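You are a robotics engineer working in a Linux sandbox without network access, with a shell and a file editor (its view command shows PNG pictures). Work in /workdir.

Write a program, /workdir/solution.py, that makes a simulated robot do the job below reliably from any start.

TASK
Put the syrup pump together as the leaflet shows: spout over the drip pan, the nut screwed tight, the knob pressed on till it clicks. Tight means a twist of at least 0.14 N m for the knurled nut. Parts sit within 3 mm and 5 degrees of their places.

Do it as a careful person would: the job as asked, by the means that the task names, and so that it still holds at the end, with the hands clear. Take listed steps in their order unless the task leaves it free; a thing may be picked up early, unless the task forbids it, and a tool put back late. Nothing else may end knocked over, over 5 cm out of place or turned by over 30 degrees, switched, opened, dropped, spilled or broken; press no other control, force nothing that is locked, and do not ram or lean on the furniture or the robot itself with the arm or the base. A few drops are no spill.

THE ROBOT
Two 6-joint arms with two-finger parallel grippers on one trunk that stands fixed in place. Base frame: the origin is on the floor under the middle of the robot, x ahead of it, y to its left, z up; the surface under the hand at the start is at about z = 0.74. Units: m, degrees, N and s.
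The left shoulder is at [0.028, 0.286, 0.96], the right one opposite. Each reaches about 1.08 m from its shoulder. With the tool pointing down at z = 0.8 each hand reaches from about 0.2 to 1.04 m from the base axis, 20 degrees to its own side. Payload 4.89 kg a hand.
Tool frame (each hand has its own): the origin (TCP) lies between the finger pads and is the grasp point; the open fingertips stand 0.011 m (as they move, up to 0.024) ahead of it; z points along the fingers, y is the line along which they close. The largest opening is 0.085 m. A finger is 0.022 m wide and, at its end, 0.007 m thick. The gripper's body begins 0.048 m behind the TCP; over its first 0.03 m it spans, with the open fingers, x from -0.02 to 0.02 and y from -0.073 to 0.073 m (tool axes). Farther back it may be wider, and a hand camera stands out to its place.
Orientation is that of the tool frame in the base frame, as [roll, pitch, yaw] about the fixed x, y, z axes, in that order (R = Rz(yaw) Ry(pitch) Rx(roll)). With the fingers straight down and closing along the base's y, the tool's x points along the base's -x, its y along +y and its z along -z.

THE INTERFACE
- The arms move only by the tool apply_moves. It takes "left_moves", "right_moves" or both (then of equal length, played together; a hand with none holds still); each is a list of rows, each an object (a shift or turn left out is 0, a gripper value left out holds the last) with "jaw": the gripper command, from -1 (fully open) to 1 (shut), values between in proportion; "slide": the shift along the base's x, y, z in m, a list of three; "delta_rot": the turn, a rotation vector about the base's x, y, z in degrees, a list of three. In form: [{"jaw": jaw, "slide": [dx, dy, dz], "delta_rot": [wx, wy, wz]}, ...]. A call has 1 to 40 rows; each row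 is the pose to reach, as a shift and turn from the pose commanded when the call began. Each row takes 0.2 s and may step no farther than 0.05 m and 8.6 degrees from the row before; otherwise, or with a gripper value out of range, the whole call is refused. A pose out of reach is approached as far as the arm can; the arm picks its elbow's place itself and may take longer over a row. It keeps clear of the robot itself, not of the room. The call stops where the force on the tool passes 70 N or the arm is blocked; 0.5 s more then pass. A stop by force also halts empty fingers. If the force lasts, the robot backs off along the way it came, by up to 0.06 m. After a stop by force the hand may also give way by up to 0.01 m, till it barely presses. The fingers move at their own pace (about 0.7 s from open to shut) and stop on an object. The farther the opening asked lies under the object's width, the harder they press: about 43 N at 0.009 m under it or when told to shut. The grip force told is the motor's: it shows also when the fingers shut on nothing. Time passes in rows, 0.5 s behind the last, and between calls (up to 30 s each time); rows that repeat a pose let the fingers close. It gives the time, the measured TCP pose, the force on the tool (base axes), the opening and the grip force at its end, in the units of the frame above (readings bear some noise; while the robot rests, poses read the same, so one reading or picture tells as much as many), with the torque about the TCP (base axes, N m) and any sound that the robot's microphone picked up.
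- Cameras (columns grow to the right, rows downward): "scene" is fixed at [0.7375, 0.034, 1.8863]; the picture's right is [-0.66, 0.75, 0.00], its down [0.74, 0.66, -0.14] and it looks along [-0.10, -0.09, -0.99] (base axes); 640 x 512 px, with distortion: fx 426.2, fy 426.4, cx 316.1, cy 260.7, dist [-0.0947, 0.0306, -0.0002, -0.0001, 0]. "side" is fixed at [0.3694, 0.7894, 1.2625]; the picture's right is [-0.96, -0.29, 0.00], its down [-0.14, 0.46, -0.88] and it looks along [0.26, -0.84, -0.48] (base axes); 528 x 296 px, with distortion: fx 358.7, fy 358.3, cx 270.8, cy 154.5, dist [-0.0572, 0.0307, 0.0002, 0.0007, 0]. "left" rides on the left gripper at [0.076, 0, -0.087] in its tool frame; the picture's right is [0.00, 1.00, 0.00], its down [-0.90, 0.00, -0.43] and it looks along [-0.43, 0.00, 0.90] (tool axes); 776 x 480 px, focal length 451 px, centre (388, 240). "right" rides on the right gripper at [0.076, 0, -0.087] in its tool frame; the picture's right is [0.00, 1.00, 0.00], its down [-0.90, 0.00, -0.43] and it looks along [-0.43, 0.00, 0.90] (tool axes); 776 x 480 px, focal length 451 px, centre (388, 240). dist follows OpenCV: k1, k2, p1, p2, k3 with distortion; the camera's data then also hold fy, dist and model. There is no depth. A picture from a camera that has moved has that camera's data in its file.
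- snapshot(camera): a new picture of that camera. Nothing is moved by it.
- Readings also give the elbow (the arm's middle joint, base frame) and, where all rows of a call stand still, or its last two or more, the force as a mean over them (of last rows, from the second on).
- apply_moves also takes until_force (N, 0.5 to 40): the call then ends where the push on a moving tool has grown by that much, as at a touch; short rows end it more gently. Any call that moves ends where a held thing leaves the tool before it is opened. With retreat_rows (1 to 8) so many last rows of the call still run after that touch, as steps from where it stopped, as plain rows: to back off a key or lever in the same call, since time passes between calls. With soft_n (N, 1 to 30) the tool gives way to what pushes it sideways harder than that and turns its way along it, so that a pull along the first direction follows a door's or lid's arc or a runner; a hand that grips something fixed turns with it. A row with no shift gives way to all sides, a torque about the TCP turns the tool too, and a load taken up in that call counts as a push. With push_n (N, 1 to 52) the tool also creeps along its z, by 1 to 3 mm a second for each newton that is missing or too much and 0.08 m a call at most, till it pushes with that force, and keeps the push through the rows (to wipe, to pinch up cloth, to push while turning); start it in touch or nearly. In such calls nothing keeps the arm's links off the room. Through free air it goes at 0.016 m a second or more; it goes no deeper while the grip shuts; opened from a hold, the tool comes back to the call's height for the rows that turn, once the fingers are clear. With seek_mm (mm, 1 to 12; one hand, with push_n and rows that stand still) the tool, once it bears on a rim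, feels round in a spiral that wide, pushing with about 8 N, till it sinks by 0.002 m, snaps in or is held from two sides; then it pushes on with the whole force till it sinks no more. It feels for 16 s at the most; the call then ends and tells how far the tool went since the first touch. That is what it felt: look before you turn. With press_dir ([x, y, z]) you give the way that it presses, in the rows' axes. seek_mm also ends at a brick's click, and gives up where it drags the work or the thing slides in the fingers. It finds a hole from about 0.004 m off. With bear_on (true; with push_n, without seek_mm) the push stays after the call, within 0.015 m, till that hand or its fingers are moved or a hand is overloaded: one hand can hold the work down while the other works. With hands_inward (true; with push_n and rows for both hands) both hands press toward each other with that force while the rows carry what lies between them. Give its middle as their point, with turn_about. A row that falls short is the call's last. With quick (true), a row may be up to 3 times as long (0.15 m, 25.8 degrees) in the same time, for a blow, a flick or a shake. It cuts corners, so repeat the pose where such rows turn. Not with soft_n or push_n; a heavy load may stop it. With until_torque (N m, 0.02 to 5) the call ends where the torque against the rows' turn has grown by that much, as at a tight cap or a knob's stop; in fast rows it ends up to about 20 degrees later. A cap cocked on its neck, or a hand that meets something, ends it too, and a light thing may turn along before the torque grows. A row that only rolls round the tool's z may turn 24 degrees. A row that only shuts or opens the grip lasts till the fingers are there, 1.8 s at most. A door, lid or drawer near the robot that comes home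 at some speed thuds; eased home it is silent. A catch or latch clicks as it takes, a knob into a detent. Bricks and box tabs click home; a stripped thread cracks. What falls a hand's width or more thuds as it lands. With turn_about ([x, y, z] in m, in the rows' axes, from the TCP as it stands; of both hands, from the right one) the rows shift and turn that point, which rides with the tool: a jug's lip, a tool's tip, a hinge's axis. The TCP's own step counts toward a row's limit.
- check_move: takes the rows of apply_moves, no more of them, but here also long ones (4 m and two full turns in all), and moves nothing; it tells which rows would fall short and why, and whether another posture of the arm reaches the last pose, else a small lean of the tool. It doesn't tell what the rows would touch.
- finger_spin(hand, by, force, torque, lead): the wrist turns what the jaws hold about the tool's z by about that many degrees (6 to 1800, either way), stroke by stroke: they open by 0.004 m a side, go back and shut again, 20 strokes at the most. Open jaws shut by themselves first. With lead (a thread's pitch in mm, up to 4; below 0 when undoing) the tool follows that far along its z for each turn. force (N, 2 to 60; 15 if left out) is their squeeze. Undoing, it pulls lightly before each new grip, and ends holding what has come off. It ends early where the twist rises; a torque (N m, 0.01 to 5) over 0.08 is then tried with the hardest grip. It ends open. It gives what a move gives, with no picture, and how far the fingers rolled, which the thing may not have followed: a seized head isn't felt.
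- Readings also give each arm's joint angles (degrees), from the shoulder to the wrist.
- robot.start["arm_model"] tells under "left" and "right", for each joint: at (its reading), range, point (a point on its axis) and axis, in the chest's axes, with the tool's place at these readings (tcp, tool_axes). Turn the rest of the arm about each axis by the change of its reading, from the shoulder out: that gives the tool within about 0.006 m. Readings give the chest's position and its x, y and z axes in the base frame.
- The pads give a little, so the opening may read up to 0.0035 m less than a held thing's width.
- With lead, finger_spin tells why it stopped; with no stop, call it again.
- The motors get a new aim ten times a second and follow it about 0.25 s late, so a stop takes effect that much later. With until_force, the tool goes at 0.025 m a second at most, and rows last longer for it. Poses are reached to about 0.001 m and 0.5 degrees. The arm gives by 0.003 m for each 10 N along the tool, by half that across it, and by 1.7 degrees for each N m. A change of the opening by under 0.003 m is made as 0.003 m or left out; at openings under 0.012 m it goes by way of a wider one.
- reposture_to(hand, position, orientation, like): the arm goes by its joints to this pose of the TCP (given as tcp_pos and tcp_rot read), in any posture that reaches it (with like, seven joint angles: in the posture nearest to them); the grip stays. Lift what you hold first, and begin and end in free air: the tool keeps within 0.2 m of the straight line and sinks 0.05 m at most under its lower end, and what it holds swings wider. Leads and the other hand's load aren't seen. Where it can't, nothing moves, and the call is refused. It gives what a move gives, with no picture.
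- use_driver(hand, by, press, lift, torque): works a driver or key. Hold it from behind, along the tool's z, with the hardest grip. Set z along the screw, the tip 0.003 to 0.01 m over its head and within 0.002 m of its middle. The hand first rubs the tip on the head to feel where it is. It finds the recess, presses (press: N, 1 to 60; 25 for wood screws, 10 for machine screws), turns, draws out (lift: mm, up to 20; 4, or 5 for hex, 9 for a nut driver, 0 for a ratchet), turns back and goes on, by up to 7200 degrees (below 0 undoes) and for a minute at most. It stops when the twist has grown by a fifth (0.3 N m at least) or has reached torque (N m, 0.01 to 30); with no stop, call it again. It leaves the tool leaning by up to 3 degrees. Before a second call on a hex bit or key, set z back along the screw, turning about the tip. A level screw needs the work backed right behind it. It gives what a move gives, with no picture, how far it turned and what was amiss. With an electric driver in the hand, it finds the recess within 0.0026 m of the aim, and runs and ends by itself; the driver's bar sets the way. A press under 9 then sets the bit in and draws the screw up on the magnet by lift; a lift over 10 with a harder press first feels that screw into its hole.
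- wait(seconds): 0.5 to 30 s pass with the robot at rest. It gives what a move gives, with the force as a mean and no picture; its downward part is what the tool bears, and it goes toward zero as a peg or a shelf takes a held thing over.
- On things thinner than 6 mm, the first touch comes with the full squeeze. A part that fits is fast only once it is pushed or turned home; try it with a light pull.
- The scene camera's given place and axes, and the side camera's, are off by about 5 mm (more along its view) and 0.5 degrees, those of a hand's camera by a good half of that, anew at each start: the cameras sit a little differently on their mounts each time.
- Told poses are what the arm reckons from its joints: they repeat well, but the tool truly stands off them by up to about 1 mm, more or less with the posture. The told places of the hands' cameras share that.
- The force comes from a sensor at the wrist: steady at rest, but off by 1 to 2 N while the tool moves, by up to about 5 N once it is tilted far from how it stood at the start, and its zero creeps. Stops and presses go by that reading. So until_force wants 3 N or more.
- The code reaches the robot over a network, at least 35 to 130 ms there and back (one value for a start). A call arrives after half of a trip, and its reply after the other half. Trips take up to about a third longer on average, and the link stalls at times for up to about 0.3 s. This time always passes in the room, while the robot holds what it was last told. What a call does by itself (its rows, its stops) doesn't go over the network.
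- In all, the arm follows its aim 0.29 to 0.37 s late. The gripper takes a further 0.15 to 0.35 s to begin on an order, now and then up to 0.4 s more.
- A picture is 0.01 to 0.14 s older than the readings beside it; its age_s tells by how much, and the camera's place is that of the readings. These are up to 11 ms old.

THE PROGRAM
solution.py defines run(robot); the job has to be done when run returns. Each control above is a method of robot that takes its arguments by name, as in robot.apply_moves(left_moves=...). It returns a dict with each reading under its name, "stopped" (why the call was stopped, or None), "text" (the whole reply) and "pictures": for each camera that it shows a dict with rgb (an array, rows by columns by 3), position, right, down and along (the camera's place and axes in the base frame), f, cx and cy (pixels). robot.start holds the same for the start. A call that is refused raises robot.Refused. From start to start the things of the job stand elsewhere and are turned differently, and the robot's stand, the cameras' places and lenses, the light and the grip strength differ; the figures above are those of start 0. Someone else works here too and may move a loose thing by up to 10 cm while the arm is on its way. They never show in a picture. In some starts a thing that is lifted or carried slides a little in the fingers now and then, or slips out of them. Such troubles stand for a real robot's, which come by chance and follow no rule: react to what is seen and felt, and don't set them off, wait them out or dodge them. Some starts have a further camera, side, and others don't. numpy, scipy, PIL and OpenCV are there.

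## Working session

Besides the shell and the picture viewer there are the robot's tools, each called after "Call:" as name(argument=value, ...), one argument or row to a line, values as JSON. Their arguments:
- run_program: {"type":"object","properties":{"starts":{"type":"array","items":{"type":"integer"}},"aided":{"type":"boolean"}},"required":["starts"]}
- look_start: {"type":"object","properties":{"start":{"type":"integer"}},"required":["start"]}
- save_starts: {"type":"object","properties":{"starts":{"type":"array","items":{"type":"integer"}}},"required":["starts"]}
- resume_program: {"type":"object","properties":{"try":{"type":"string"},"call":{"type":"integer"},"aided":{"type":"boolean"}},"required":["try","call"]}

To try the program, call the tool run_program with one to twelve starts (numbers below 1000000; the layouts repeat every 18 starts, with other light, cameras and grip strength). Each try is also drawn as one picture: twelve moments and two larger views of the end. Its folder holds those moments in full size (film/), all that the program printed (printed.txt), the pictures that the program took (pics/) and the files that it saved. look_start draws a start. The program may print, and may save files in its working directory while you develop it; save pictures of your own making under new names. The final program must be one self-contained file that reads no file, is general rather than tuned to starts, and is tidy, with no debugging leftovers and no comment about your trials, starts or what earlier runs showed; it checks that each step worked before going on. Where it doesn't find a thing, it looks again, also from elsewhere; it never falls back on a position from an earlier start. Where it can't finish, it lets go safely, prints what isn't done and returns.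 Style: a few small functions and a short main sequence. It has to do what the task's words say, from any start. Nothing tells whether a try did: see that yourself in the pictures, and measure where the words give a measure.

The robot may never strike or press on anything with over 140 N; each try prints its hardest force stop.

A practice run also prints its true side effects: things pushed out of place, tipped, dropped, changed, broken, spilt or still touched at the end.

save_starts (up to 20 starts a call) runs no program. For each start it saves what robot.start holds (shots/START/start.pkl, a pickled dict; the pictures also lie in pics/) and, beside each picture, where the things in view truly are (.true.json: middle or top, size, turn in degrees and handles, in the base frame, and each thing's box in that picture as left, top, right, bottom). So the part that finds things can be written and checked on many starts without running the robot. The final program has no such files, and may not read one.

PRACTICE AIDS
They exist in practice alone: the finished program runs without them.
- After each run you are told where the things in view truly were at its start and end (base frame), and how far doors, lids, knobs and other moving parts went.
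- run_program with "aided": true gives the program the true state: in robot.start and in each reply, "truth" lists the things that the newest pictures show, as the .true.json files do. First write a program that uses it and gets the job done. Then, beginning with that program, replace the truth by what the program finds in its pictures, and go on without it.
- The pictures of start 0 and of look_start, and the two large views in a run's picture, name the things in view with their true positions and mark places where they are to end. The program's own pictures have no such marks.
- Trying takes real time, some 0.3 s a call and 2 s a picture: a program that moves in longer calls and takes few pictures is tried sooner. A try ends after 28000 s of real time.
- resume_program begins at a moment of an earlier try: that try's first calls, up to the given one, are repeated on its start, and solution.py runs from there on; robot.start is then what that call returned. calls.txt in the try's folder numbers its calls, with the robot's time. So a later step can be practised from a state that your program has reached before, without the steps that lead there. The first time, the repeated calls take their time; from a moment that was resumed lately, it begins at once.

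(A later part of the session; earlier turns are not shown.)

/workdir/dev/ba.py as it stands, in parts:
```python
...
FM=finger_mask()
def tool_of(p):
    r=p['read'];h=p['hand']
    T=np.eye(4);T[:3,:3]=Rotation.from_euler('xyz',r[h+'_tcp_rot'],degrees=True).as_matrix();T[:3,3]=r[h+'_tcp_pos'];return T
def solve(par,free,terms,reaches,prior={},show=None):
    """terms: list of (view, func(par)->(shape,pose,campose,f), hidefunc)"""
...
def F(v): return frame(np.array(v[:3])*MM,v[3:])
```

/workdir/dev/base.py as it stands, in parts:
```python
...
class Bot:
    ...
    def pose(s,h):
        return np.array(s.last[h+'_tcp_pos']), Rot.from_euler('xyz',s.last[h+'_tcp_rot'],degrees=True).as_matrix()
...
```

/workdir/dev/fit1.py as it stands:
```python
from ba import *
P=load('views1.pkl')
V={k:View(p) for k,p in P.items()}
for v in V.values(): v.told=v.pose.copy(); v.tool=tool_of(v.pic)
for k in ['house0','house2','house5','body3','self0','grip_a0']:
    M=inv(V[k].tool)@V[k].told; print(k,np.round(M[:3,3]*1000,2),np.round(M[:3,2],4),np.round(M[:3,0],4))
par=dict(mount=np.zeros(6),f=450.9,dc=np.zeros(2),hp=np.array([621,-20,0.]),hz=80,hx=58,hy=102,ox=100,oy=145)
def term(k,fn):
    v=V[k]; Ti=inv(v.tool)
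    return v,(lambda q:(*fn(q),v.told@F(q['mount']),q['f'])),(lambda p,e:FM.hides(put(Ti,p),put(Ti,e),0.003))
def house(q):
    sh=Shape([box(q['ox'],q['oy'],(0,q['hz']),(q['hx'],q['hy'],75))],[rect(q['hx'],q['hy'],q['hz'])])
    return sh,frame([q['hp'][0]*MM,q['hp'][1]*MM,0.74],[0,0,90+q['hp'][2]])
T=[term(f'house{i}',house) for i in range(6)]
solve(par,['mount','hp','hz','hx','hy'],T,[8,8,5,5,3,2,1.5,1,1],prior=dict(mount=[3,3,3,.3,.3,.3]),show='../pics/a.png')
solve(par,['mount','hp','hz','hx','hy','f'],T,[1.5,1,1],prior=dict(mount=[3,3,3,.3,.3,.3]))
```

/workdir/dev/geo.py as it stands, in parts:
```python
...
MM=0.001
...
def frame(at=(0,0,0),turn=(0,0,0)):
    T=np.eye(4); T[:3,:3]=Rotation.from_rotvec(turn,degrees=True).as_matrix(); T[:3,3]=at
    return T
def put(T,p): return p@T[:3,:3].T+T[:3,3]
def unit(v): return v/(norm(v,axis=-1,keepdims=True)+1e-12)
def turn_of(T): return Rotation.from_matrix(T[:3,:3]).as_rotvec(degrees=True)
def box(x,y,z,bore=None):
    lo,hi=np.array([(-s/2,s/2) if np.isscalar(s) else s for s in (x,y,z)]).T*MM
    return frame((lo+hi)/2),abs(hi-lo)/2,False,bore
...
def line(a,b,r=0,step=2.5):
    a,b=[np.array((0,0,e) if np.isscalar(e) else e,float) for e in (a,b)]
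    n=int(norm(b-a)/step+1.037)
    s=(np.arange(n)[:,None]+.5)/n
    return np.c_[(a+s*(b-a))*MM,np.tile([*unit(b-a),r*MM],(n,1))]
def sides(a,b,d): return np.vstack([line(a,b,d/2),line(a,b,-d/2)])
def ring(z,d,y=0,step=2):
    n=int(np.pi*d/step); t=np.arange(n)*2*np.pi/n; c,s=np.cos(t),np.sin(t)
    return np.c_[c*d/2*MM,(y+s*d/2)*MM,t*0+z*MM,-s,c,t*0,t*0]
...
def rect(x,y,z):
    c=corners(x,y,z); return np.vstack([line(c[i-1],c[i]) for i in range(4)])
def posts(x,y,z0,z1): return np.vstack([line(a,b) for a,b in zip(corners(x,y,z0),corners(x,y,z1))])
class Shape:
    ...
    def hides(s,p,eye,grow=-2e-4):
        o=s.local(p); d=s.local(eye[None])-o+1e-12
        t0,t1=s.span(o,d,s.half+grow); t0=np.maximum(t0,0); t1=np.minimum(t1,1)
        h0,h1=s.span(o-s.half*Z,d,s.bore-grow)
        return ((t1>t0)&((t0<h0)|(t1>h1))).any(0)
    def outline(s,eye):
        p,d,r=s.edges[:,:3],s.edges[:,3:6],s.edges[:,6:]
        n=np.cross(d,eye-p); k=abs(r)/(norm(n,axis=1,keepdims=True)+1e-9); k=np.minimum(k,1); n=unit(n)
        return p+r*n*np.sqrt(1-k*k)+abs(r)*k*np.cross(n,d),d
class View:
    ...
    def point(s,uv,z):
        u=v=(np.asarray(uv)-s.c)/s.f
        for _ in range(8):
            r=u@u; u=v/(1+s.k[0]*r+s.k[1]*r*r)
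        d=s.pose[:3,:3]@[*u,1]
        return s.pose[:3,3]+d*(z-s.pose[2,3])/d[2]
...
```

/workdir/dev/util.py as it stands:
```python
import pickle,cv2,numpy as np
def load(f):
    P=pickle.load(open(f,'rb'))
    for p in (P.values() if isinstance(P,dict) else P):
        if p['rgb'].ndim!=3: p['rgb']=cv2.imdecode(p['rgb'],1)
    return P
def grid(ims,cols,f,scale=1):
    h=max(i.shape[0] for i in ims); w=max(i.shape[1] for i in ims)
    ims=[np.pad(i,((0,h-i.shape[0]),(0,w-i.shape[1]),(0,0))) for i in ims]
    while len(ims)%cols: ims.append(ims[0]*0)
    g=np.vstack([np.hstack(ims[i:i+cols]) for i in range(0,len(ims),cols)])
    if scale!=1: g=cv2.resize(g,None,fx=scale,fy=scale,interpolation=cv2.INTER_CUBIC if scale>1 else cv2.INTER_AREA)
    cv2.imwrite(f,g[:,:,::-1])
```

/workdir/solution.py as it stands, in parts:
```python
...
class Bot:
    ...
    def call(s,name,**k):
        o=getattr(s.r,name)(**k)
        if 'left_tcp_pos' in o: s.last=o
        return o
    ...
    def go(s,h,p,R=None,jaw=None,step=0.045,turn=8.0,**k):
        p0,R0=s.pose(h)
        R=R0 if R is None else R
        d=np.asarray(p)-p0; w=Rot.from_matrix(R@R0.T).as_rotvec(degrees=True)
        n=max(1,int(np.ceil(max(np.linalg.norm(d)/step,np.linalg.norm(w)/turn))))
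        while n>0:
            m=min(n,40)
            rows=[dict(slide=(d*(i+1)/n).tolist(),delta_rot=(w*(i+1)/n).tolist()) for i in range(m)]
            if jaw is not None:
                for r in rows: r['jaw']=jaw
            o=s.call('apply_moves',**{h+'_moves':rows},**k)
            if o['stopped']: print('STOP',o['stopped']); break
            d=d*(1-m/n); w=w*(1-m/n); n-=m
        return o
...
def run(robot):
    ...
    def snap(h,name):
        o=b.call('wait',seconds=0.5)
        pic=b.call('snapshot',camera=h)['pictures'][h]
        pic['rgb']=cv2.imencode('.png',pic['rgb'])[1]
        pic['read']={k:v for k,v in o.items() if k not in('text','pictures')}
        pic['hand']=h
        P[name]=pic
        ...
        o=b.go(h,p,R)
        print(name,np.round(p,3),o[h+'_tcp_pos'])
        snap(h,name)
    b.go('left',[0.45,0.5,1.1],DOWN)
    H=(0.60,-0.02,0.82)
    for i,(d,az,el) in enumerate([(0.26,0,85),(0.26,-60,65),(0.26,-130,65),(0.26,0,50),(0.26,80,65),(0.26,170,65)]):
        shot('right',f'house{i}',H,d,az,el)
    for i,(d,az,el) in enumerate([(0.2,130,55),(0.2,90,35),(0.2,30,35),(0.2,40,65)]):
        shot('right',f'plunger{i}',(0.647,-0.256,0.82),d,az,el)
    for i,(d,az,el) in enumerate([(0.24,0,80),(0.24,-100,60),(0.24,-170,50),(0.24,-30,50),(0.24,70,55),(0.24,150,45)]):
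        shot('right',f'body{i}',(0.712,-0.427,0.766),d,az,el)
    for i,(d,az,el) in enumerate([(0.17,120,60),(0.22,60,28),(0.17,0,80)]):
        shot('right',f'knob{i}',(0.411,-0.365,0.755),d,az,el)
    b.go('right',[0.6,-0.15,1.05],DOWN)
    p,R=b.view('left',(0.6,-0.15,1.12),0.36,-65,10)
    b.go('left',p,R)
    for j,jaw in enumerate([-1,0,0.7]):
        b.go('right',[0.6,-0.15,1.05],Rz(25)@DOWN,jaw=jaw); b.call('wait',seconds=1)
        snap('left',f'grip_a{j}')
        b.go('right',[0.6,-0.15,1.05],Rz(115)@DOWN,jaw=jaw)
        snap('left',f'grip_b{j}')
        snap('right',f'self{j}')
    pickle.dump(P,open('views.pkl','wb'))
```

View /workdir/pics/a.png

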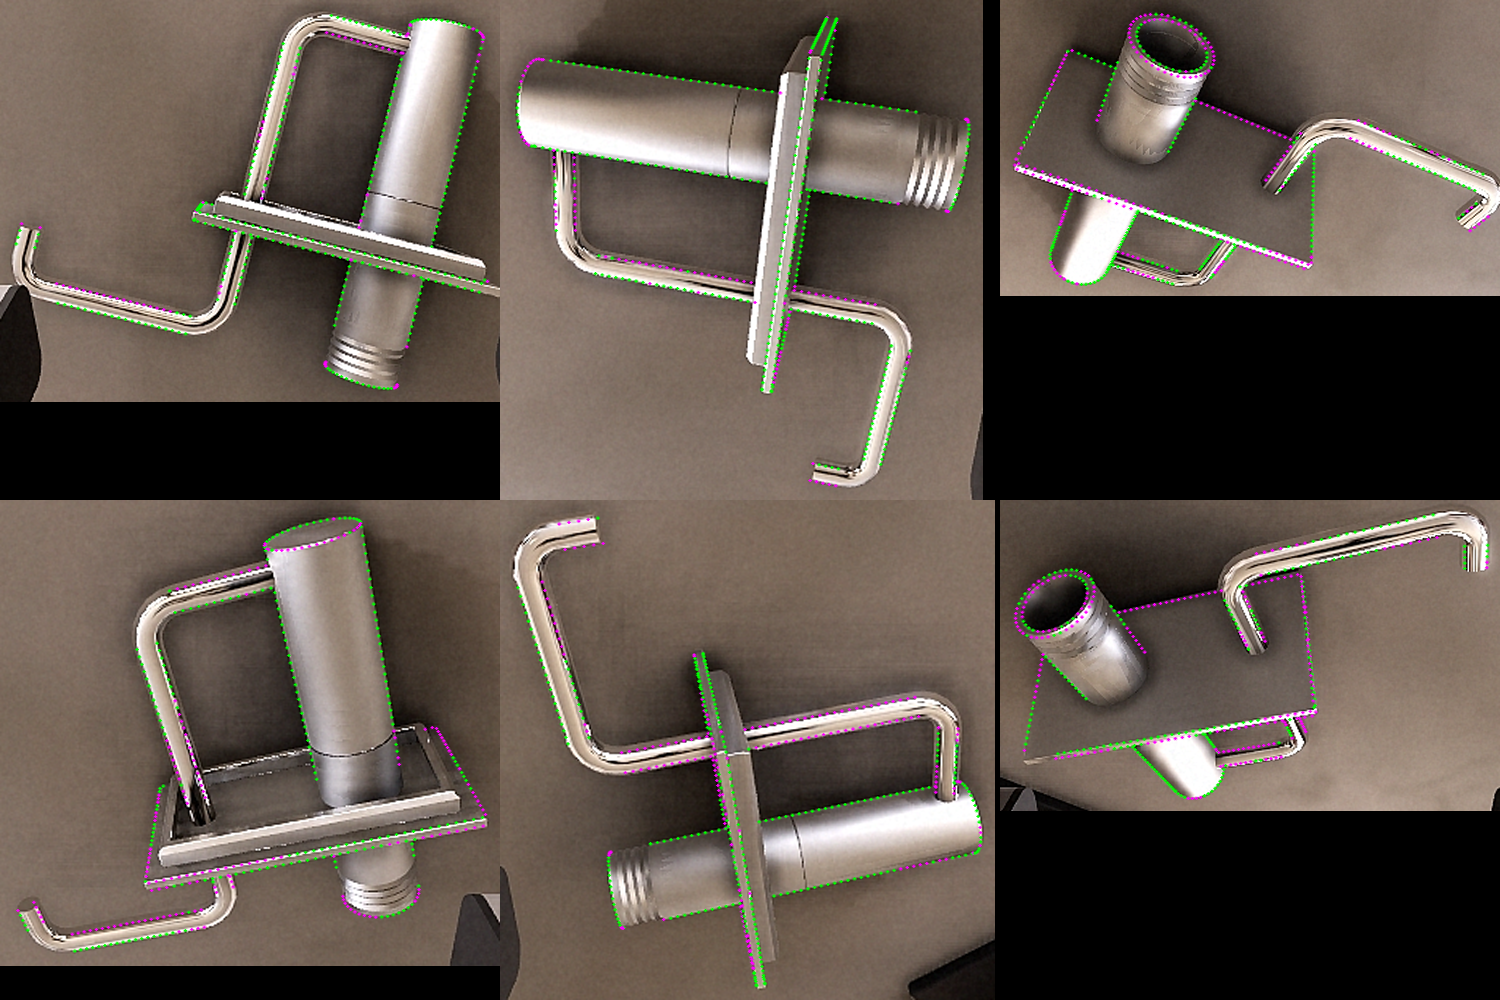

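```bash
cd /workdir/dev; cat > fit3.py <<'EOF'
from ba import *
import io,contextlib
def pads(q):
    g=type('Q',(),q); E=[];S=[]
    for s in(1,-1):
        E+=[line((g.fx,s*g.f0,g.fb+1),(g.fx,s*g.f0,g.fz-2),step=1),line((g.fx,s*g.f1,g.fb+1),(g.fx,s*g.f1,g.fz-2),step=1),line((g.fx,s*(g.f0+.5),g.fb),(g.fx,s*(g.f1-.5),g.fb),step=.5),line((g.fx,s*(g.f0+.5),g.fz),(g.fx,s*(g.f1-.5),g.fz),step=.5),line((-g.fx,s*g.fi,-20),(-g.fx,s*g.fi,6),step=1)]
    return Shape([box(1,1,1)],E)
out=[];Ms=[]
for i in range(18):
  s=pickle.load(open(f'../shots/{i}/start.pkl','rb'))
  for h in('left','right'):
    p=s['pictures'][h]; p['read']=s; p['hand']=h
    v=View(p); v.told=v.pose.copy(); Ms.append(inv(tool_of(p))@v.told)
    MOUNT=np.eye(4); MOUNT[:3,:3]=np.array([[0,1,0],[-.9023,0,-.4311],[-.4311,0,.9023]]).T; MOUNT[:3,3]=[.0756,0,-.0868]
    par=dict(mount=np.zeros(6),fx=11,f0=44.43,f1=49.39,fz=7.83,fb=-26.1,fi=42.89); sh=pads(par)
    # coarse shift
    v.pose=MOUNT; pts,d=sh.outline(MOUNT[:3,3]); best=[]
    gx=cv2.Sobel(v.tone.mean(2),-1,1,0); gy=cv2.Sobel(v.tone.mean(2),-1,0,1); G=cv2.GaussianBlur(np.minimum(np.hypot(gx,gy),1.5),(0,0),1)
    for dx in np.arange(-6,6.1,.5):
      for dy in np.arange(-6,6.1,.5):
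        for dz in np.arange(-8,8.1,1):
          q=put(inv(MOUNT),pts)-np.array([dx,dy,dz])*MM; uv=np.round(q[:,:2]/q[:,2:]*v.f+v.c).astype(int)
          best.append((G[np.clip(uv[:,1],0,479),uv[:,0]].mean(),dx,dy,dz))
    par['mount'][:3]=max(best)[1:]
    with contextlib.redirect_stdout(io.StringIO()) as f:
        solve(par,['mount'],[(v,lambda q:(sh,np.eye(4),MOUNT@F(q['mount']),450.9),None)],[3,2,1.5,1,1],prior=dict(mount=[30,30,30,3,3,3]))
    print(i,h,s[h+'_gripper_width'],f.getvalue().replace('\n',' ')); out.append(par['mount'])
print(np.mean(out,0),np.std(out,0)); print(np.mean(Ms,0).round(5),np.std(Ms,0).round(5))
EOF
python3 fit3.py | cut -c1-170
```

```text
0 left 0.0851 rms 0.32606570239211585 support [0.6]   mount [ 1.35 -2.68 -1.27 -0.76 -0.13  0.02] +- [0.37 0.27 0.09 0.16 0.16 0.07] 
0 right 0.0851 rms 0.2507325686327661 support [0.75]   mount [ 0.29 -3.84  0.12 -0.09 -0.09  0.03] +- [0.35 0.25 0.09 0.15 0.15 0.07] 
1 left 0.0852 rms 0.3345902643772767 support [0.56]   mount [ 0.12 -4.81 -1.15 -0.53 -0.13 -0.07] +- [0.44 0.36 0.1  0.22 0.18 0.09] 
1 right 0.0852 rms 0.34126156062674506 support [0.57]   mount [ 0.56 -1.41 -1.86 -0.9  -0.05  0.09] +- [0.39 0.28 0.1  0.16 0.16 0.07] 
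2 left 0.0851 rms 0.35083849390483646 support [0.55]   mount [ 0.81 -1.21  3.73 -0.77 -0.05 -0.12] +- [0.39 0.26 0.09 0.16 0.17 0.07] 
2 right 0.0851 rms 0.29717026393338025 support [0.66]   mount [ 0.3   1.82  4.87 -0.34 -0.17  0.17] +- [0.33 0.23 0.08 0.14 0.15 0.06] 
3 left 0.0851 rms 0.3616478969092194 support [0.51]   mount [ 2.24 -3.06 -0.92 -0.37  0.08 -0.26] +- [0.44 0.29 0.09 0.17 0.18 0.08] 
3 right 0.0851 rms 0.3407462772207137 support [0.6]   mount [ 0.29  0.82 -3.06 -0.41  0.32 -0.13] +- [0.42 0.3  0.09 0.18 0.18 0.07] 
4 left 0.0851 rms 0.28733467053733835 support [0.69]   mount [ 2.75 -1.28 -8.13 -0.2  -0.03 -0.04] +- [0.39 0.3  0.1  0.17 0.16 0.07] 
4 right 0.0851 rms 0.36754904728468757 support [0.49]   mount [-0.37 -2.26  1.49 -1.09  0.05  0.3 ] +- [0.42 0.27 0.09 0.16 0.18 0.07] 
5 left 0.0851 rms 0.28240659405573637 support [0.7]   mount [ 3.04 -1.08 -0.43 -0.31 -0.23  0.18] +- [0.34 0.25 0.09 0.15 0.15 0.07] 
5 right 0.0851 rms 0.3306330651121802 support [0.6]   mount [-1.63 -3.8   2.1  -0.77 -0.14  0.02] +- [0.35 0.28 0.09 0.17 0.15 0.07] 
6 left 0.0851 rms 0.3282574840095862 support [0.6]   mount [ 0.98 -0.68  0.04 -0.46 -0.04  0.25] +- [0.36 0.25 0.09 0.15 0.16 0.07] 
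6 right 0.0851 rms 0.34194245106952403 support [0.58]   mount [-1.71 -3.24 -5.73 -0.59  0.14  0.14] +- [0.4  0.29 0.1  0.16 0.17 0.07] 
7 left 0.0852 rms 0.3307712054998991 support [0.6]   mount [ 2.43 -0.43  0.55 -0.63  0.13  0.03] +- [0.36 0.25 0.09 0.15 0.15 0.07] 
7 right 0.0852 rms 0.3483866291580601 support [0.58]   mount [ 1.43  0.01  4.87 -0.7  -0.11 -0.23] +- [0.36 0.26 0.09 0.17 0.16 0.07] 
8 left 0.0853 rms 0.31155248059171015 support [0.62]   mount [ 1.61 -2.53 -2.96 -0.31  0.23 -0.36] +- [0.39 0.34 0.09 0.2  0.16 0.08] 
8 right 0.0853 rms 0.3330436425514083 support [0.61]   mount [-0.8  -6.32  4.24 -0.71  0.05 -0.02] +- [0.36 0.28 0.09 0.18 0.15 0.08] 
9 left 0.0851 rms 0.32131306461727027 support [0.61]   mount [ 1.56 -0.38 -1.69 -0.52  0.06 -0.  ] +- [0.4  0.33 0.09 0.2  0.17 0.08] 
9 right 0.0851 rms 0.33832229969274885 support [0.6]   mount [ 0.95 -2.6   1.58 -0.66  0.12  0.39] +- [0.36 0.27 0.09 0.16 0.15 0.07] 
10 left 0.0853 rms 0.24178966858282328 support [0.77]   mount [-1.31 -1.53  3.12 -0.17  0.04 -0.26] +- [0.33 0.24 0.08 0.15 0.14 0.07] 
10 right 0.0853 rms 0.30583370771879487 support [0.65]   mount [-2.05 -0.66 -4.06 -0.5  -0.1  -0.09] +- [0.38 0.29 0.09 0.17 0.16 0.07] 
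11 left 0.085 rms 0.23821912782872273 support [0.78]   mount [-1.43 -2.23  1.16 -0.21  0.04  0.37] +- [0.34 0.24 0.08 0.15 0.14 0.07] 
11 right 0.085 rms 0.3355806635459557 support [0.59]   mount [ 3.08 -0.33  1.64 -0.4  -0.09  0.04] +- [0.36 0.27 0.09 0.16 0.16 0.07] 
12 left 0.0851 rms 0.35785489529441716 support [0.54]   mount [-0.85 -2.57  3.27 -0.39 -0.04  0.19] +- [0.36 0.25 0.09 0.15 0.16 0.07] 
12 right 0.0851 rms 0.3263995037594687 support [0.61]   mount [ 1.72 -0.84 -7.33 -0.67  0.13  0.31] +- [0.39 0.3  0.1  0.16 0.16 0.07] 
13 left 0.0853 rms 0.33306537289705035 support [0.59]   mount [-1.41 -2.13  7.59 -0.45  0.36 -0.08] +- [0.33 0.23 0.08 0.15 0.15 0.07] 
13 right 0.0853 rms 0.3302122218679628 support [0.59]   mount [ 0.86 -1.81 -0.18 -0.68  0.06  0.08] +- [0.37 0.26 0.09 0.15 0.16 0.07] 
14 left 0.0851 rms 0.36539620546415386 support [0.54]   mount [-1.83 -0.19 -0.14 -0.47 -0.1  -0.5 ] +- [0.41 0.28 0.09 0.16 0.18 0.07] 
14 right 0.0851 rms 0.3156468335504101 support [0.63]   mount [-2.17 -0.84  0.53 -0.64 -0.   -0.01] +- [0.35 0.25 0.09 0.15 0.15 0.07] 
15 left 0.0853 rms 0.29505094560435463 support [0.67]   mount [-1.88  2.06  3.54 -0.51  0.11 -0.15] +- [0.33 0.22 0.08 0.14 0.15 0.06] 
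15 right 0.0853 rms 0.30855203827094374 support [0.64]   mount [-1.33 -2.23  2.28 -0.49  0.02 -0.16] +- [0.34 0.24 0.08 0.15 0.15 0.07] 
16 left 0.0853 rms 0.33498440724798834 support [0.6]   mount [-1.82  0.79  3.82 -0.21  0.11 -0.23] +- [0.36 0.23 0.08 0.15 0.16 0.07] 
16 right 0.0853 rms 0.3225188238134731 support [0.61]   mount [ 0.79 -6.16  0.78 -0.88 -0.18  0.03] +- [0.35 0.27 0.1  0.16 0.15 0.07] 
17 left 0.0852 rms 0.3175365982669206 support [0.63]   mount [ 1.37 -0.72  0.38 -0.39 -0.02 -0.04] +- [0.36 0.25 0.09 0.15 0.15 0.07] 
17 right 0.0852 rms 0.3142684402636963 support [0.65]   mount [ 1.01  0.48  3.04 -0.11  0.05 -0.08] +- [0.35 0.24 0.08 0.15 0.16 0.07] 
[ 0.24798508 -1.60774008  0.43995545 -0.5077109   0.01031477 -0.00477017] [1.56242261 1.88471833 3.35038172 0.23069526 0.13136067 0.19696077]
[[ 1.2000e-04 -9.0247e-01 -4.3077e-01  7.5430e-02]
 [ 1.0000e+00  2.2000e-04 -2.1000e-04  1.1000e-04]
 [ 3.0000e-04 -4.3077e-01  9.0247e-01 -8.6670e-02]
 [ 0.0000e+00  0.0000e+00  0.0000e+00  1.0000e+00]] [[0.00085 0.00041 0.00084 0.00022]
 [0.      0.00082 0.0008  0.00027]
 [0.00077 0.00084 0.00041 0.00024]
 [0.      0.      0.      0.     ]]
```

```bash
cd /workdir/dev; cat > fit4.py <<'EOF'
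exec(open('fit1.py').read().split('solve(')[0])
par,B0=pickle.load(open('par.pkl','rb'))
MOUNT=np.eye(4); MOUNT[:3,:3]=np.array([[0,1,0],[-.9023,0,-.4311],[-.4311,0,.9023]]).T; MOUNT[:3,3]=[.0756,0,-.0868]
P0=load('views0.pkl')
for k,p in P0.items():
    v=View(p); v.told=v.pose.copy(); v.tool=v.told@inv(MOUNT); V['L'+k]=v
par['ml']=np.array([1.1,-1.4,-0.7,0,0,0])
def lterm(k,fn):
    v=V[k]; Ti=inv(v.tool)
    return v,(lambda q:(*fn(q),v.told@F(q['ml']),q['f'])),(lambda p,e:FM.hides(put(Ti,p),put(Ti,e),0.003))
def flat(v): return frame([v[0]*MM,v[1]*MM,0.74],[0,0,v[2] if len(v)>2 else 0])
Q=lambda q:type('Q',(),q)
par.update(jp=np.array([633,136,-14.]),jx=56,jy=100,jz=100,ix=50,iy=94)
def jar(q):
    g=Q(q); return Shape([box(g.jx,g.jy,(0,g.jz),(g.ix,g.iy,97))],[rect(g.jx,g.jy,g.jz),rect(g.ix,g.iy,g.jz),rect(g.jx,g.jy,0),posts(g.jx,g.jy,0,g.jz)]),flat(g.jp)
TL=[lterm(f'Lhouse{i}',house) for i in range(5)]+[lterm(k,jar) for k in['Ljar0','Ljar1','Lhouse1','Lhouse3']]
solve(par,['ml','jp'],TL,[5,3,2,1],prior=dict(ml=[3,3,3,.3,.3,.3]))
solve(par,['ml','jp','hp','jx','jy','jz','ix','iy','hz','hx','hy'],TL,[2,1.5,1,1],prior=dict(ml=[3,3,3,.3,.3,.3]))
par.update(nx=96,n0=74,n1=143,nz=8,oz=89)
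def house2(q):
    g=Q(q); return Shape([box(g.ox,g.oy,(0,g.oz),(g.hx,g.hy,75)),box(g.nx,(g.n0,g.n1),(0,g.nz))],[rect(g.ox,g.oy,g.oz),rect(g.nx,(g.n0,g.n1),g.nz)]),house(q)[1]
TH=[term(f'house{i}',house2) for i in range(6)]
solve(par,['ox','oy','oz','nx','n1','nz'],TH,[6,5,4,3,2,1.5,1],show='../pics/h.png')
par.update(pp=np.array([647,-256.]),rd=12,rz=121,td_=9,tz=123,cd=20,c0=63,c1=68,sd=17)
def plunger(q):
    g=Q(q); return Shape([rod(30,g.rz,g.rd),rod(g.c0,g.c1,g.cd)],[sides(g.c1,g.rz,g.rd),ring(g.rz,g.rd),ring(g.tz,g.td_),ring(g.c0,g.cd),ring(g.c1,g.cd)]),flat(g.pp)
TPl=[term(f'plunger{i}',plunger) for i in range(4)]
solve(par,['pp','rd','rz','td_','tz','cd','c0','c1'],TPl,[4,4,3,2,1.5,1,1],show='../pics/p.png',prior={k:2 for k in par})
par.update(kp=np.array([411,-365.]),kd=40,k0=14,k1=23,ks=24)
def knob(q):
    g=Q(q); return Shape([rod(0,g.k0,g.ks),rod(g.k0,g.k1,g.kd),rod(g.k1,27,24)],[sides(g.k0,g.k1,g.kd),sides(0,g.k0,g.ks),ring(g.k0,g.kd),ring(g.k1,g.kd),ring(0,g.ks)]),flat(g.kp)
solve(par,['kp','kd','k0','k1','ks'],[term(f'knob{i}',knob) for i in range(3)],[4,4,3,2,1.5,1,1],show='../pics/k.png')
par.update(up=np.array([515,292.]),ud=36,uz=18,uh=13,ub=38)
def nut(q):
    g=Q(q); return Shape([rod(0,g.uz,g.ud,(g.uh,g.uh,18))],[ring(g.uz,g.ud),ring(g.uz,g.uh),ring(0,g.ub)]),flat(g.up)
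solve(par,['up','ud','uz','uh','ub'],[lterm(k,nut) for k in ['Lnut0','Lnut1','Ljar0']],[4,4,3,2,1.5,1,1],show='../pics/n.png')
# stand corners by back-projection
def at(k,uv,z,m='mount'):
    v=V[k]; v.pose=v.told@F(par[m]); return v.point(uv,0.74+z*MM)
S=inv(flat([630,-211,-69]))
for uv in [(95,166),(108,162),(0,203),(15,201),(64,391),(78,386)]: print('wall',uv,put(S,at('Lhouse0',uv,100,'ml')).round(4))
for uv in [(192,174),(247,322)]: print('base',put(S,at('Lhouse0',uv,6,'ml')).round(4))
for uv in [(606,52),(686,243)]: print('base',put(S,at('Lbody0',uv,8)).round(4))
def tri(obs):
    A=np.zeros((3,3));b=np.zeros(3)
    for v,uv in obs:
        o=v.pose[:3,3]; d=unit(v.pose[:3,:3]@[*((np.array(uv)-v.c)/v.f),1]); M=np.eye(3)-np.outer(d,d); A+=M; b+=M@o
    return np.linalg.solve(A,b)
ims=[cv2.imread(f'../pics/{n}.png')[:500,:,::-1] for n in 'hpkn']
grid(ims,1,'../pics/a.png',0.75)
EOF
python3 fit4.py | tail -n +7
python3 -c "
from util import *
ims=[]
for i in [10,5,8,11]:
    s=pickle.load(open(f'../shots/{i}/start.pkl','rb')); ims.append(s['pictures']['side']['rgb'])
grid(ims,2,'../pics/b.png',1.4)"
```

```text
rms 0.3188308572083411 support [0.73, 0.8, 0.3, 0.58, 0.58, 0.55, 0.59, 0.64, 0.44]
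  ml [ 1.53 -1.2  -1.85 -0.09 -0.26 -0.2 ] +- [0.14 0.18 0.11 0.04 0.03 0.02]
  jp [632.53 136.03 -13.34] +- [0.06 0.05 0.05]
rms 0.25102799719514113 support [0.92, 0.86, 0.67, 0.73, 0.94, 0.56, 0.64, 0.66, 0.47]
  ml [ 1.85 -1.3  -1.43 -0.14 -0.26 -0.19] +- [0.22 0.21 0.33 0.04 0.04 0.03]
  jp [632.77 136.21 -13.34] +- [0.08 0.1  0.06]
  hp [ 6.205e+02 -1.953e+01  1.300e-01] +- [0.07 0.07 0.07]
  jx 55.82 +- [0.1]
  jy 100.04 +- [0.11]
  jz 99.9 +- [0.14]
  ix 50.38 +- [0.14]
  iy 93.68 +- [0.16]
  hz 89.63 +- [0.14]
  hx 56.98 +- [0.1]
  hy 101.21 +- [0.17]
rms 0.4110551013911411 support [0.5, 0.49, 0.56, 0.5, 0.33, 0.28]
  ox 98.5 +- [0.07]
  oy 142.82 +- [0.1]
  oz 87.56 +- [0.08]
  nx 95.2 +- [0.15]
  n1 141.0 +- [0.1]
  nz 9.63 +- [0.18]
rms 0.27944189598313113 support [0.48, 0.61, 0.62, 0.56]
  pp [ 647.24 -256.09] +- [0.04 0.05]
  rd 11.97 +- [0.06]
  rz 121.27 +- [0.11]
  td_ 9.0 +- [0.18]
  tz 122.91 +- [0.1]
  cd 19.42 +- [0.19]
  c0 62.22 +- [0.18]
  c1 65.6 +- [0.21]
rms 0.3390758656453369 support [0.38, 0.54, 0.66]
  kp [ 411.23 -365.11] +- [0.05 0.06]
  kd 39.32 +- [0.08]
  k0 13.07 +- [0.14]
  k1 21.87 +- [0.11]
  ks 22.84 +- [0.32]
rms 0.40170606903707834 support [0.26, 0.49, 0.41]
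  up [514.78 292.1 ] +- [0.08 0.06]
  ud 35.22 +- [0.13]
  uz 17.97 +- [0.12]
  uh 12.66 +- [0.21]
  ub 37.29 +- [0.19]
wall (95, 166) [-0.0576 -0.0524  0.1   ]
wall (108, 162) [-0.0649 -0.0519  0.1   ]
wall (0, 203) [-0.0027 -0.0522  0.1   ]
wall (15, 201) [-0.0106 -0.0503  0.1   ]
wall (64, 391) [0.0012 0.0544 0.1   ]
wall (78, 386) [-0.0068  0.0546  0.1   ]
base [-0.0709 -0.0572  0.006 ]
base [-0.0699  0.0604  0.006 ]
base [ 0.0727 -0.0599  0.008 ]
base [0.0709 0.0591 0.008 ]
```

View /workdir/pics/a.png

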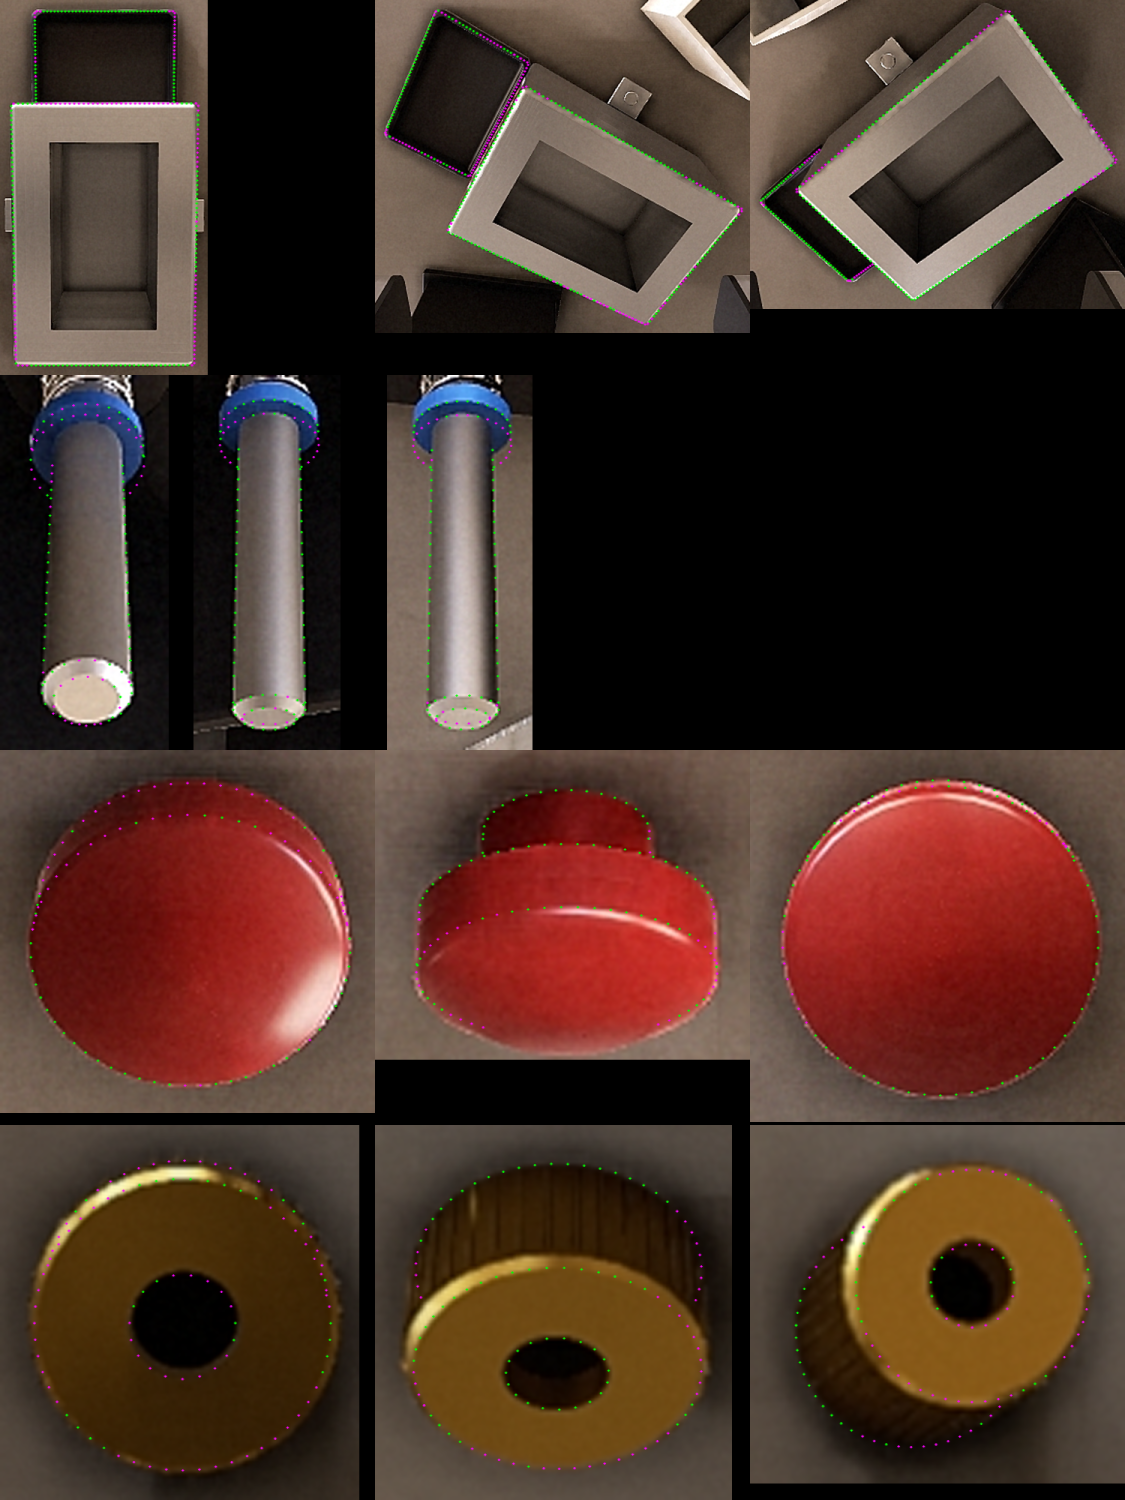

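View /workdir/pics/b.png

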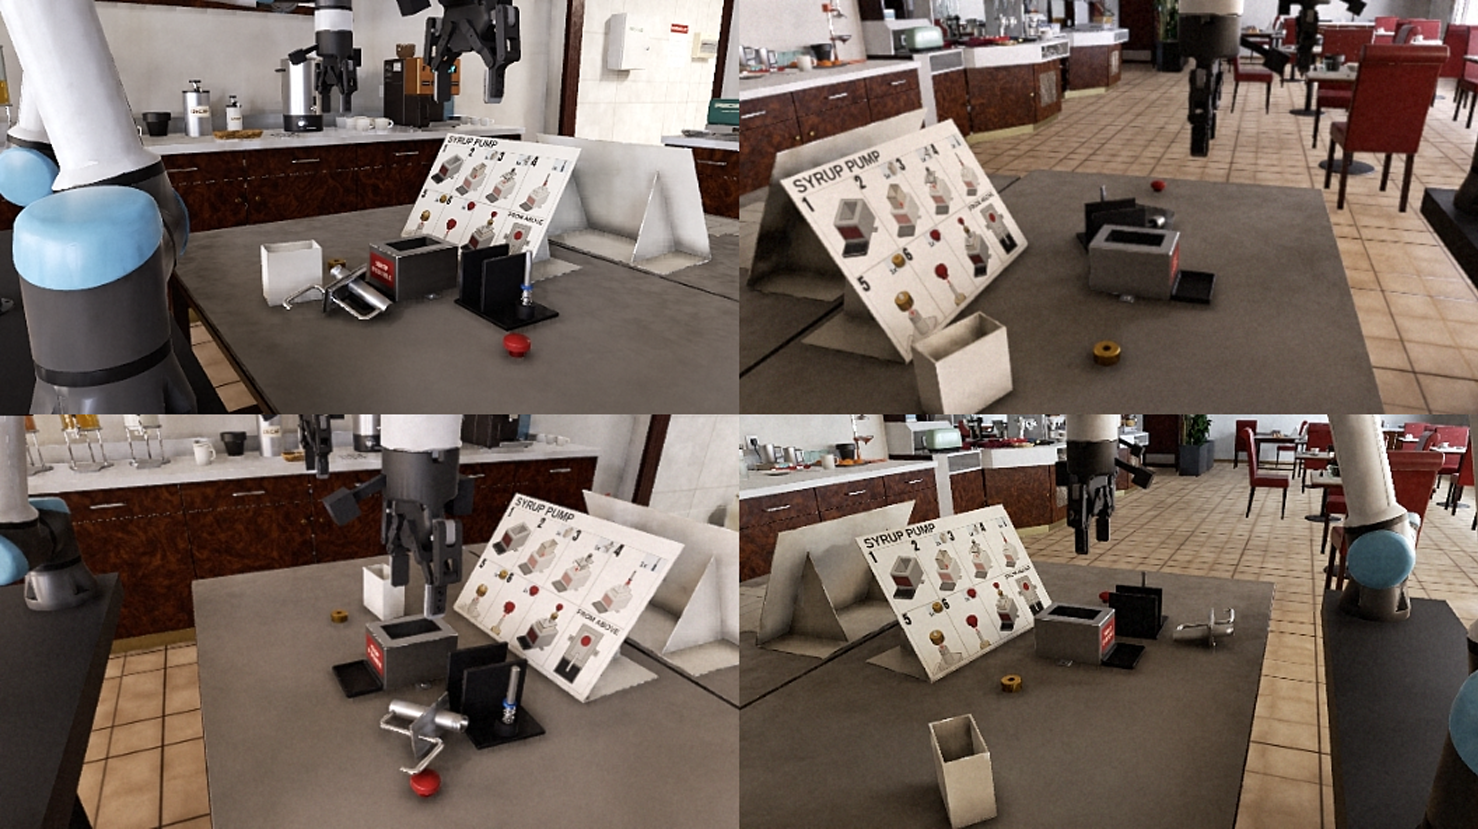

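```bash
cd /workdir/dev; cat > kin.py <<'EOF'
DOWN=frame(turn=(0,180,0))
LIMITS=np.array([(-100,100),(-60,105),(12,158),(-60,265),(20,160),(-168,168)]).T
def links(side,q):
    """Frames of shoulder, elbow, the three wrist joints and the tool."""
    steps=[frame((0.06,-0.42*side,0.96),Z*side*q[0])@frame(Y*side*0.007,Y*q[1]),frame(Z*0.425,Y*q[2]),frame(Z*0.392,-Y*q[3]),
           frame(Y*side*0.127,X*side*(90-q[4])),frame(X*0.1)@DOWN,frame(Z*0.2421,Z*side*q[5])]
    out=[steps[0]]
    for s in steps[1:]: out.append(out[-1]@s)
    return out
def joints(side,T):
    w=T[:3,3]-0.2421*T[:3,2]-(0.06,-0.42*side,0.96)
    head=np.arctan2(w[1],w[0])-side*np.arcsin(min(1,0.134/norm(w[:2])))
    u=np.array([np.cos(head),np.sin(head),0]); n=np.cross(Z,u)
    a=unit(np.cross(T[:3,2],n))
    far,up=(w-0.1*a)@u,(w-0.1*a)[2]
    elbow=np.arccos(np.clip((far**2+up**2-0.425**2-0.392**2)/(2*0.425*0.392),-1,1))
    sh=np.arctan2(far,up)-np.arctan2(0.392*np.sin(elbow),0.425+0.392*np.cos(elbow))
    q=np.degrees([side*head,sh,elbow,sh+elbow+np.arctan2(a[2],a@u),np.arccos(side*n@T[:3,2]),side*np.arctan2(a@T[:3,1],-a@T[:3,0])])
    return q
EOF
python3 -c "
exec(open('geo.py').read()); exec(open('kin.py').read())
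from ba import tool_of; from util import *
P=load('views1.pkl')
for k,p in list(P.items())[::2]:
    h=p['hand']; s=1 if h=='right' else -1; q=np.delete(p['read'][h+'_joint angles'],2); T=tool_of(p)
    E=inv(T)@links(s,q)[-1]
    print(k,h,(E[:3,3]*1000).round(1),turn_of(E).round(2),(joints(s,T)-q).round(2))
"
cat geo.py kin.py > ../solution.py; cat > mech.py <<'EOF'
import pickle
class Bot:
    def __init__(s,robot): s.r=robot; s.last=robot.start; s.P={}
    def call(s,name,**k):
        o=getattr(s.r,name)(**k)
        if 'left_tcp_pos' in o: s.last=o
        return o
    def pose(s,h):
        T=frame(s.last[h+'_tcp_pos']); T[:3,:3]=Rotation.from_euler('xyz',s.last[h+'_tcp_rot'],degrees=True).as_matrix(); return T
    def show(s,h,tag):
        o=s.last; other='left' if h=='right' else 'right'
        print(tag,'|',' | '.join(l.replace(h+'_','') for l in o['text'].split('\n') if not l.startswith((other,'chest',h+'_elbow',h+'_joint',h+' joints'))),'| stopped',o['stopped'])
    def rows(s,h,poses,jaw=None,**k):
        for i in range(0,len(poses),20):
            T=s.pose(h)
            rows=[dict(slide=(P[:3,3]-T[:3,3]).tolist(),delta_rot=turn_of(P@inv(T)).tolist(),**({} if jaw is None else dict(jaw=jaw))) for P in poses[i:i+20]]
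            o=s.call('apply_moves',**{h+'_moves':rows},**k)
            if o['stopped']: s.show(h,'STOP'); break
        return o
    def line(s,h,G,step=0.02,**k):
        T=s.pose(h); d=G[:3,3]-T[:3,3]; w=turn_of(inv(T)@G); n=int(max(norm(d)/step,norm(w)/6))+1
        return s.rows(h,[frame(d*t)@T@frame(turn=w*t) for t in np.arange(1,n+1)/n],**k)
    def swing(s,h,G,**k):
        sd=1 if h=='right' else -1; q0=joints(sd,s.pose(h)); q1=joints(sd,G); print('q',q1.round())
        n=int(max(abs(q1-q0)@[.9,.9,.6,.3,.3,0]/57.3/0.04,abs(q1-q0).sum()/7.5))+1
        return s.rows(h,[links(sd,q)[-1] for q in np.linspace(q0,q1,n+1)[1:]],**k)
    def jaw(s,h,w,n=1): return s.call('apply_moves',**{h+'_moves':[dict(jaw=float(np.clip(1-2*w/85,-1,1)))]*n})
    def still(s,h,n,**k): return s.call('apply_moves',**{h+'_moves':[dict(slide=[0,0,0])]*n},**k)
    def snap(s,h,name):
        o=s.call('wait',seconds=0.5); r=s.call('snapshot',camera=h)
        pic=r['pictures'][h]; pic['rgb']=cv2.imencode('.png',pic['rgb'])[1]
        pic['read']={k:v for k,v in o.items() if k not in('text','pictures')}; pic['hand']=h; pic['truth']=r.get('truth')
        s.P[name]=pic; pickle.dump(s.P,open('views.pkl','wb'))
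        return {t['name']:(t['centre'],t['yaw'],t['tilt']) for t in r.get('truth') or []}
def up(T,d): return frame(Z*d)@T
def flat(x,y,z,yaw=0): return frame(np.array([x,y,z+740])*MM,Z*yaw)
H=flat(620.3,-19.8,0,90.05)
EOF
cat mech.py >> ../solution.py; cat >> ../solution.py <<'EOF'
def run(robot):
    b=Bot(robot); h='left'
    b.swing('right',frame((0.5,-0.55,1.05))@DOWN)
    g=flat(632.8,136.2,104,-13.34+90)@DOWN
    b.swing(h,up(g,.06)); 
    for i in range(5): b.show(h,'settle'); b.call('wait',seconds=0.5)
    b.snap(h,'jar_pre'); b.line(h,g); b.show(h,'at'); b.jaw(h,0); b.show(h,'grip')
    b.line(h,up(g,.12)); b.snap(h,'jar_held'); b.show(h,'lift')
    t=flat(620.3,-19.8,104+90,0.05)@DOWN
    b.swing(h,up(t,.03)); b.call('wait',seconds=0.5); b.line(h,up(t,.008)); print(b.snap(h,'jar_hover').get('syrup jar')); b.show(h,'hover')
    b.line(h,up(t,-.09),step=0.005,until_force=5); b.show(h,'down')
    b.still(h,5,push_n=6,seek_mm=4); b.show(h,'seek')
    b.jaw(h,85); b.show(h,'open'); b.line(h,up(t,.0)); print(b.snap(h,'jar_in').get('syrup jar'))
    b.swing(h,frame((0.45,0.5,1.05))@DOWN)
    h='right'
    B=np.array([[-0.1849,-0.2561,0.9488,0.7376],[0.0616,-0.9666,-0.2489,-0.4012],[0.9808,0.0124,0.1945,0.7699],[0,0,0,1]]); B=frame(B[:3,3],turn_of(B))
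    G=frame((0,-.02,.025),Y*45)@DOWN@frame(-Z*0.011)
    g=B@G
    b.swing(h,up(g@frame(-Z*.07),.08)); b.line(h,g@frame(-Z*.07),jaw=0); b.snap(h,'body_pre'); b.line(h,g,step=0.005,until_force=6); b.show(h,'at'); b.jaw(h,0); b.show(h,'grip')
    b.snap(h,'body_grip');b.line(h,up(g,.15)); print(b.snap(h,'body_held').get('pump body')); b.show(h,'lift')
    t=up(H,.11)@G
    b.swing(h,up(t,.12)); print(b.snap(h,'body_high').get('pump body')); b.show(h,'high')
    b.line(h,up(t,.02)); print(b.snap(h,'body_hover').get('pump body')); b.show(h,'hover')
    b.line(h,up(t,-.01),step=0.003,until_force=5); b.show(h,'down')
    b.still(h,8,push_n=8,press_dir=[0,0,-1],soft_n=2); b.show(h,'push')
    b.jaw(h,42); b.line(h,b.pose(h)@frame(-Z*.07)); print(b.snap(h,'body_in').get('pump body'))
EOF
```

```text
house0 right [ 0.5 -0.  -0.1] [ 0.06 -0.04 -0.04] [-0.03  0.07 -0.07 -0.02 -0.06  0.  ]
house2 right [-0.  -0.4 -0.3] [-0.05 -0.06  0.  ] [-0.05  0.    0.05  0.09 -0.08 -0.05]
house4 right [-0.  -0.2 -0.2] [ 0.04  0.05 -0.  ] [-0.02 -0.01  0.04  0.01 -0.06 -0.02]
plunger0 right [ 0.1 -0.4 -0.2] [ 0.04  0.03 -0.  ] [-0.01 -0.02  0.04 -0.02  0.01 -0.01]
plunger2 right [-0.   0.3  0.4] [-0.08  0.01 -0.04] [-0.01 -0.06  0.03  0.03  0.06  0.04]
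body0 right [-0.2 -0.3 -0.4] [ 0.07 -0.03 -0.09] [-0.   -0.01  0.06  0.01 -0.07  0.09]
body2 right [0.3 0.2 0.3] [-0.02 -0.01  0.04] [ 0.   -0.06  0.05 -0.01 -0.02 -0.03]
body4 right [-0.2  0.3  0.5] [-0.12 -0.   -0.09] [-0.02 -0.04  0.02  0.1  -0.    0.08]
knob0 right [-0.5  0.1  0.2] [ 0.04  0.01 -0.01] [-0.03  0.02 -0.08 -0.09  0.02 -0.02]
knob2 right [ 0.   0.3 -0.1] [-0.   -0.03 -0.08] [-0.04  0.02 -0.01 -0.02  0.02  0.04]
grip_b0 left [ 0.4 -0.2  0.4] [0.07 0.   0.02] [ 0.   -0.02 -0.04  0.01  0.05  0.07]
grip_a1 left [ 0.5 -0.2  0.4] [0.07 0.   0.02] [ 0.   -0.03 -0.06 -0.01  0.05  0.07]
self1 right [ 0.3  0.2 -0.1] [ 0.   -0.02 -0.  ] [ 0.04  0.03 -0.03  0.    0.02  0.04]
grip_b2 left [ 0.5 -0.2  0.4] [0.07 0.   0.02] [ 0.   -0.03 -0.06 -0.01  0.05  0.07]
```

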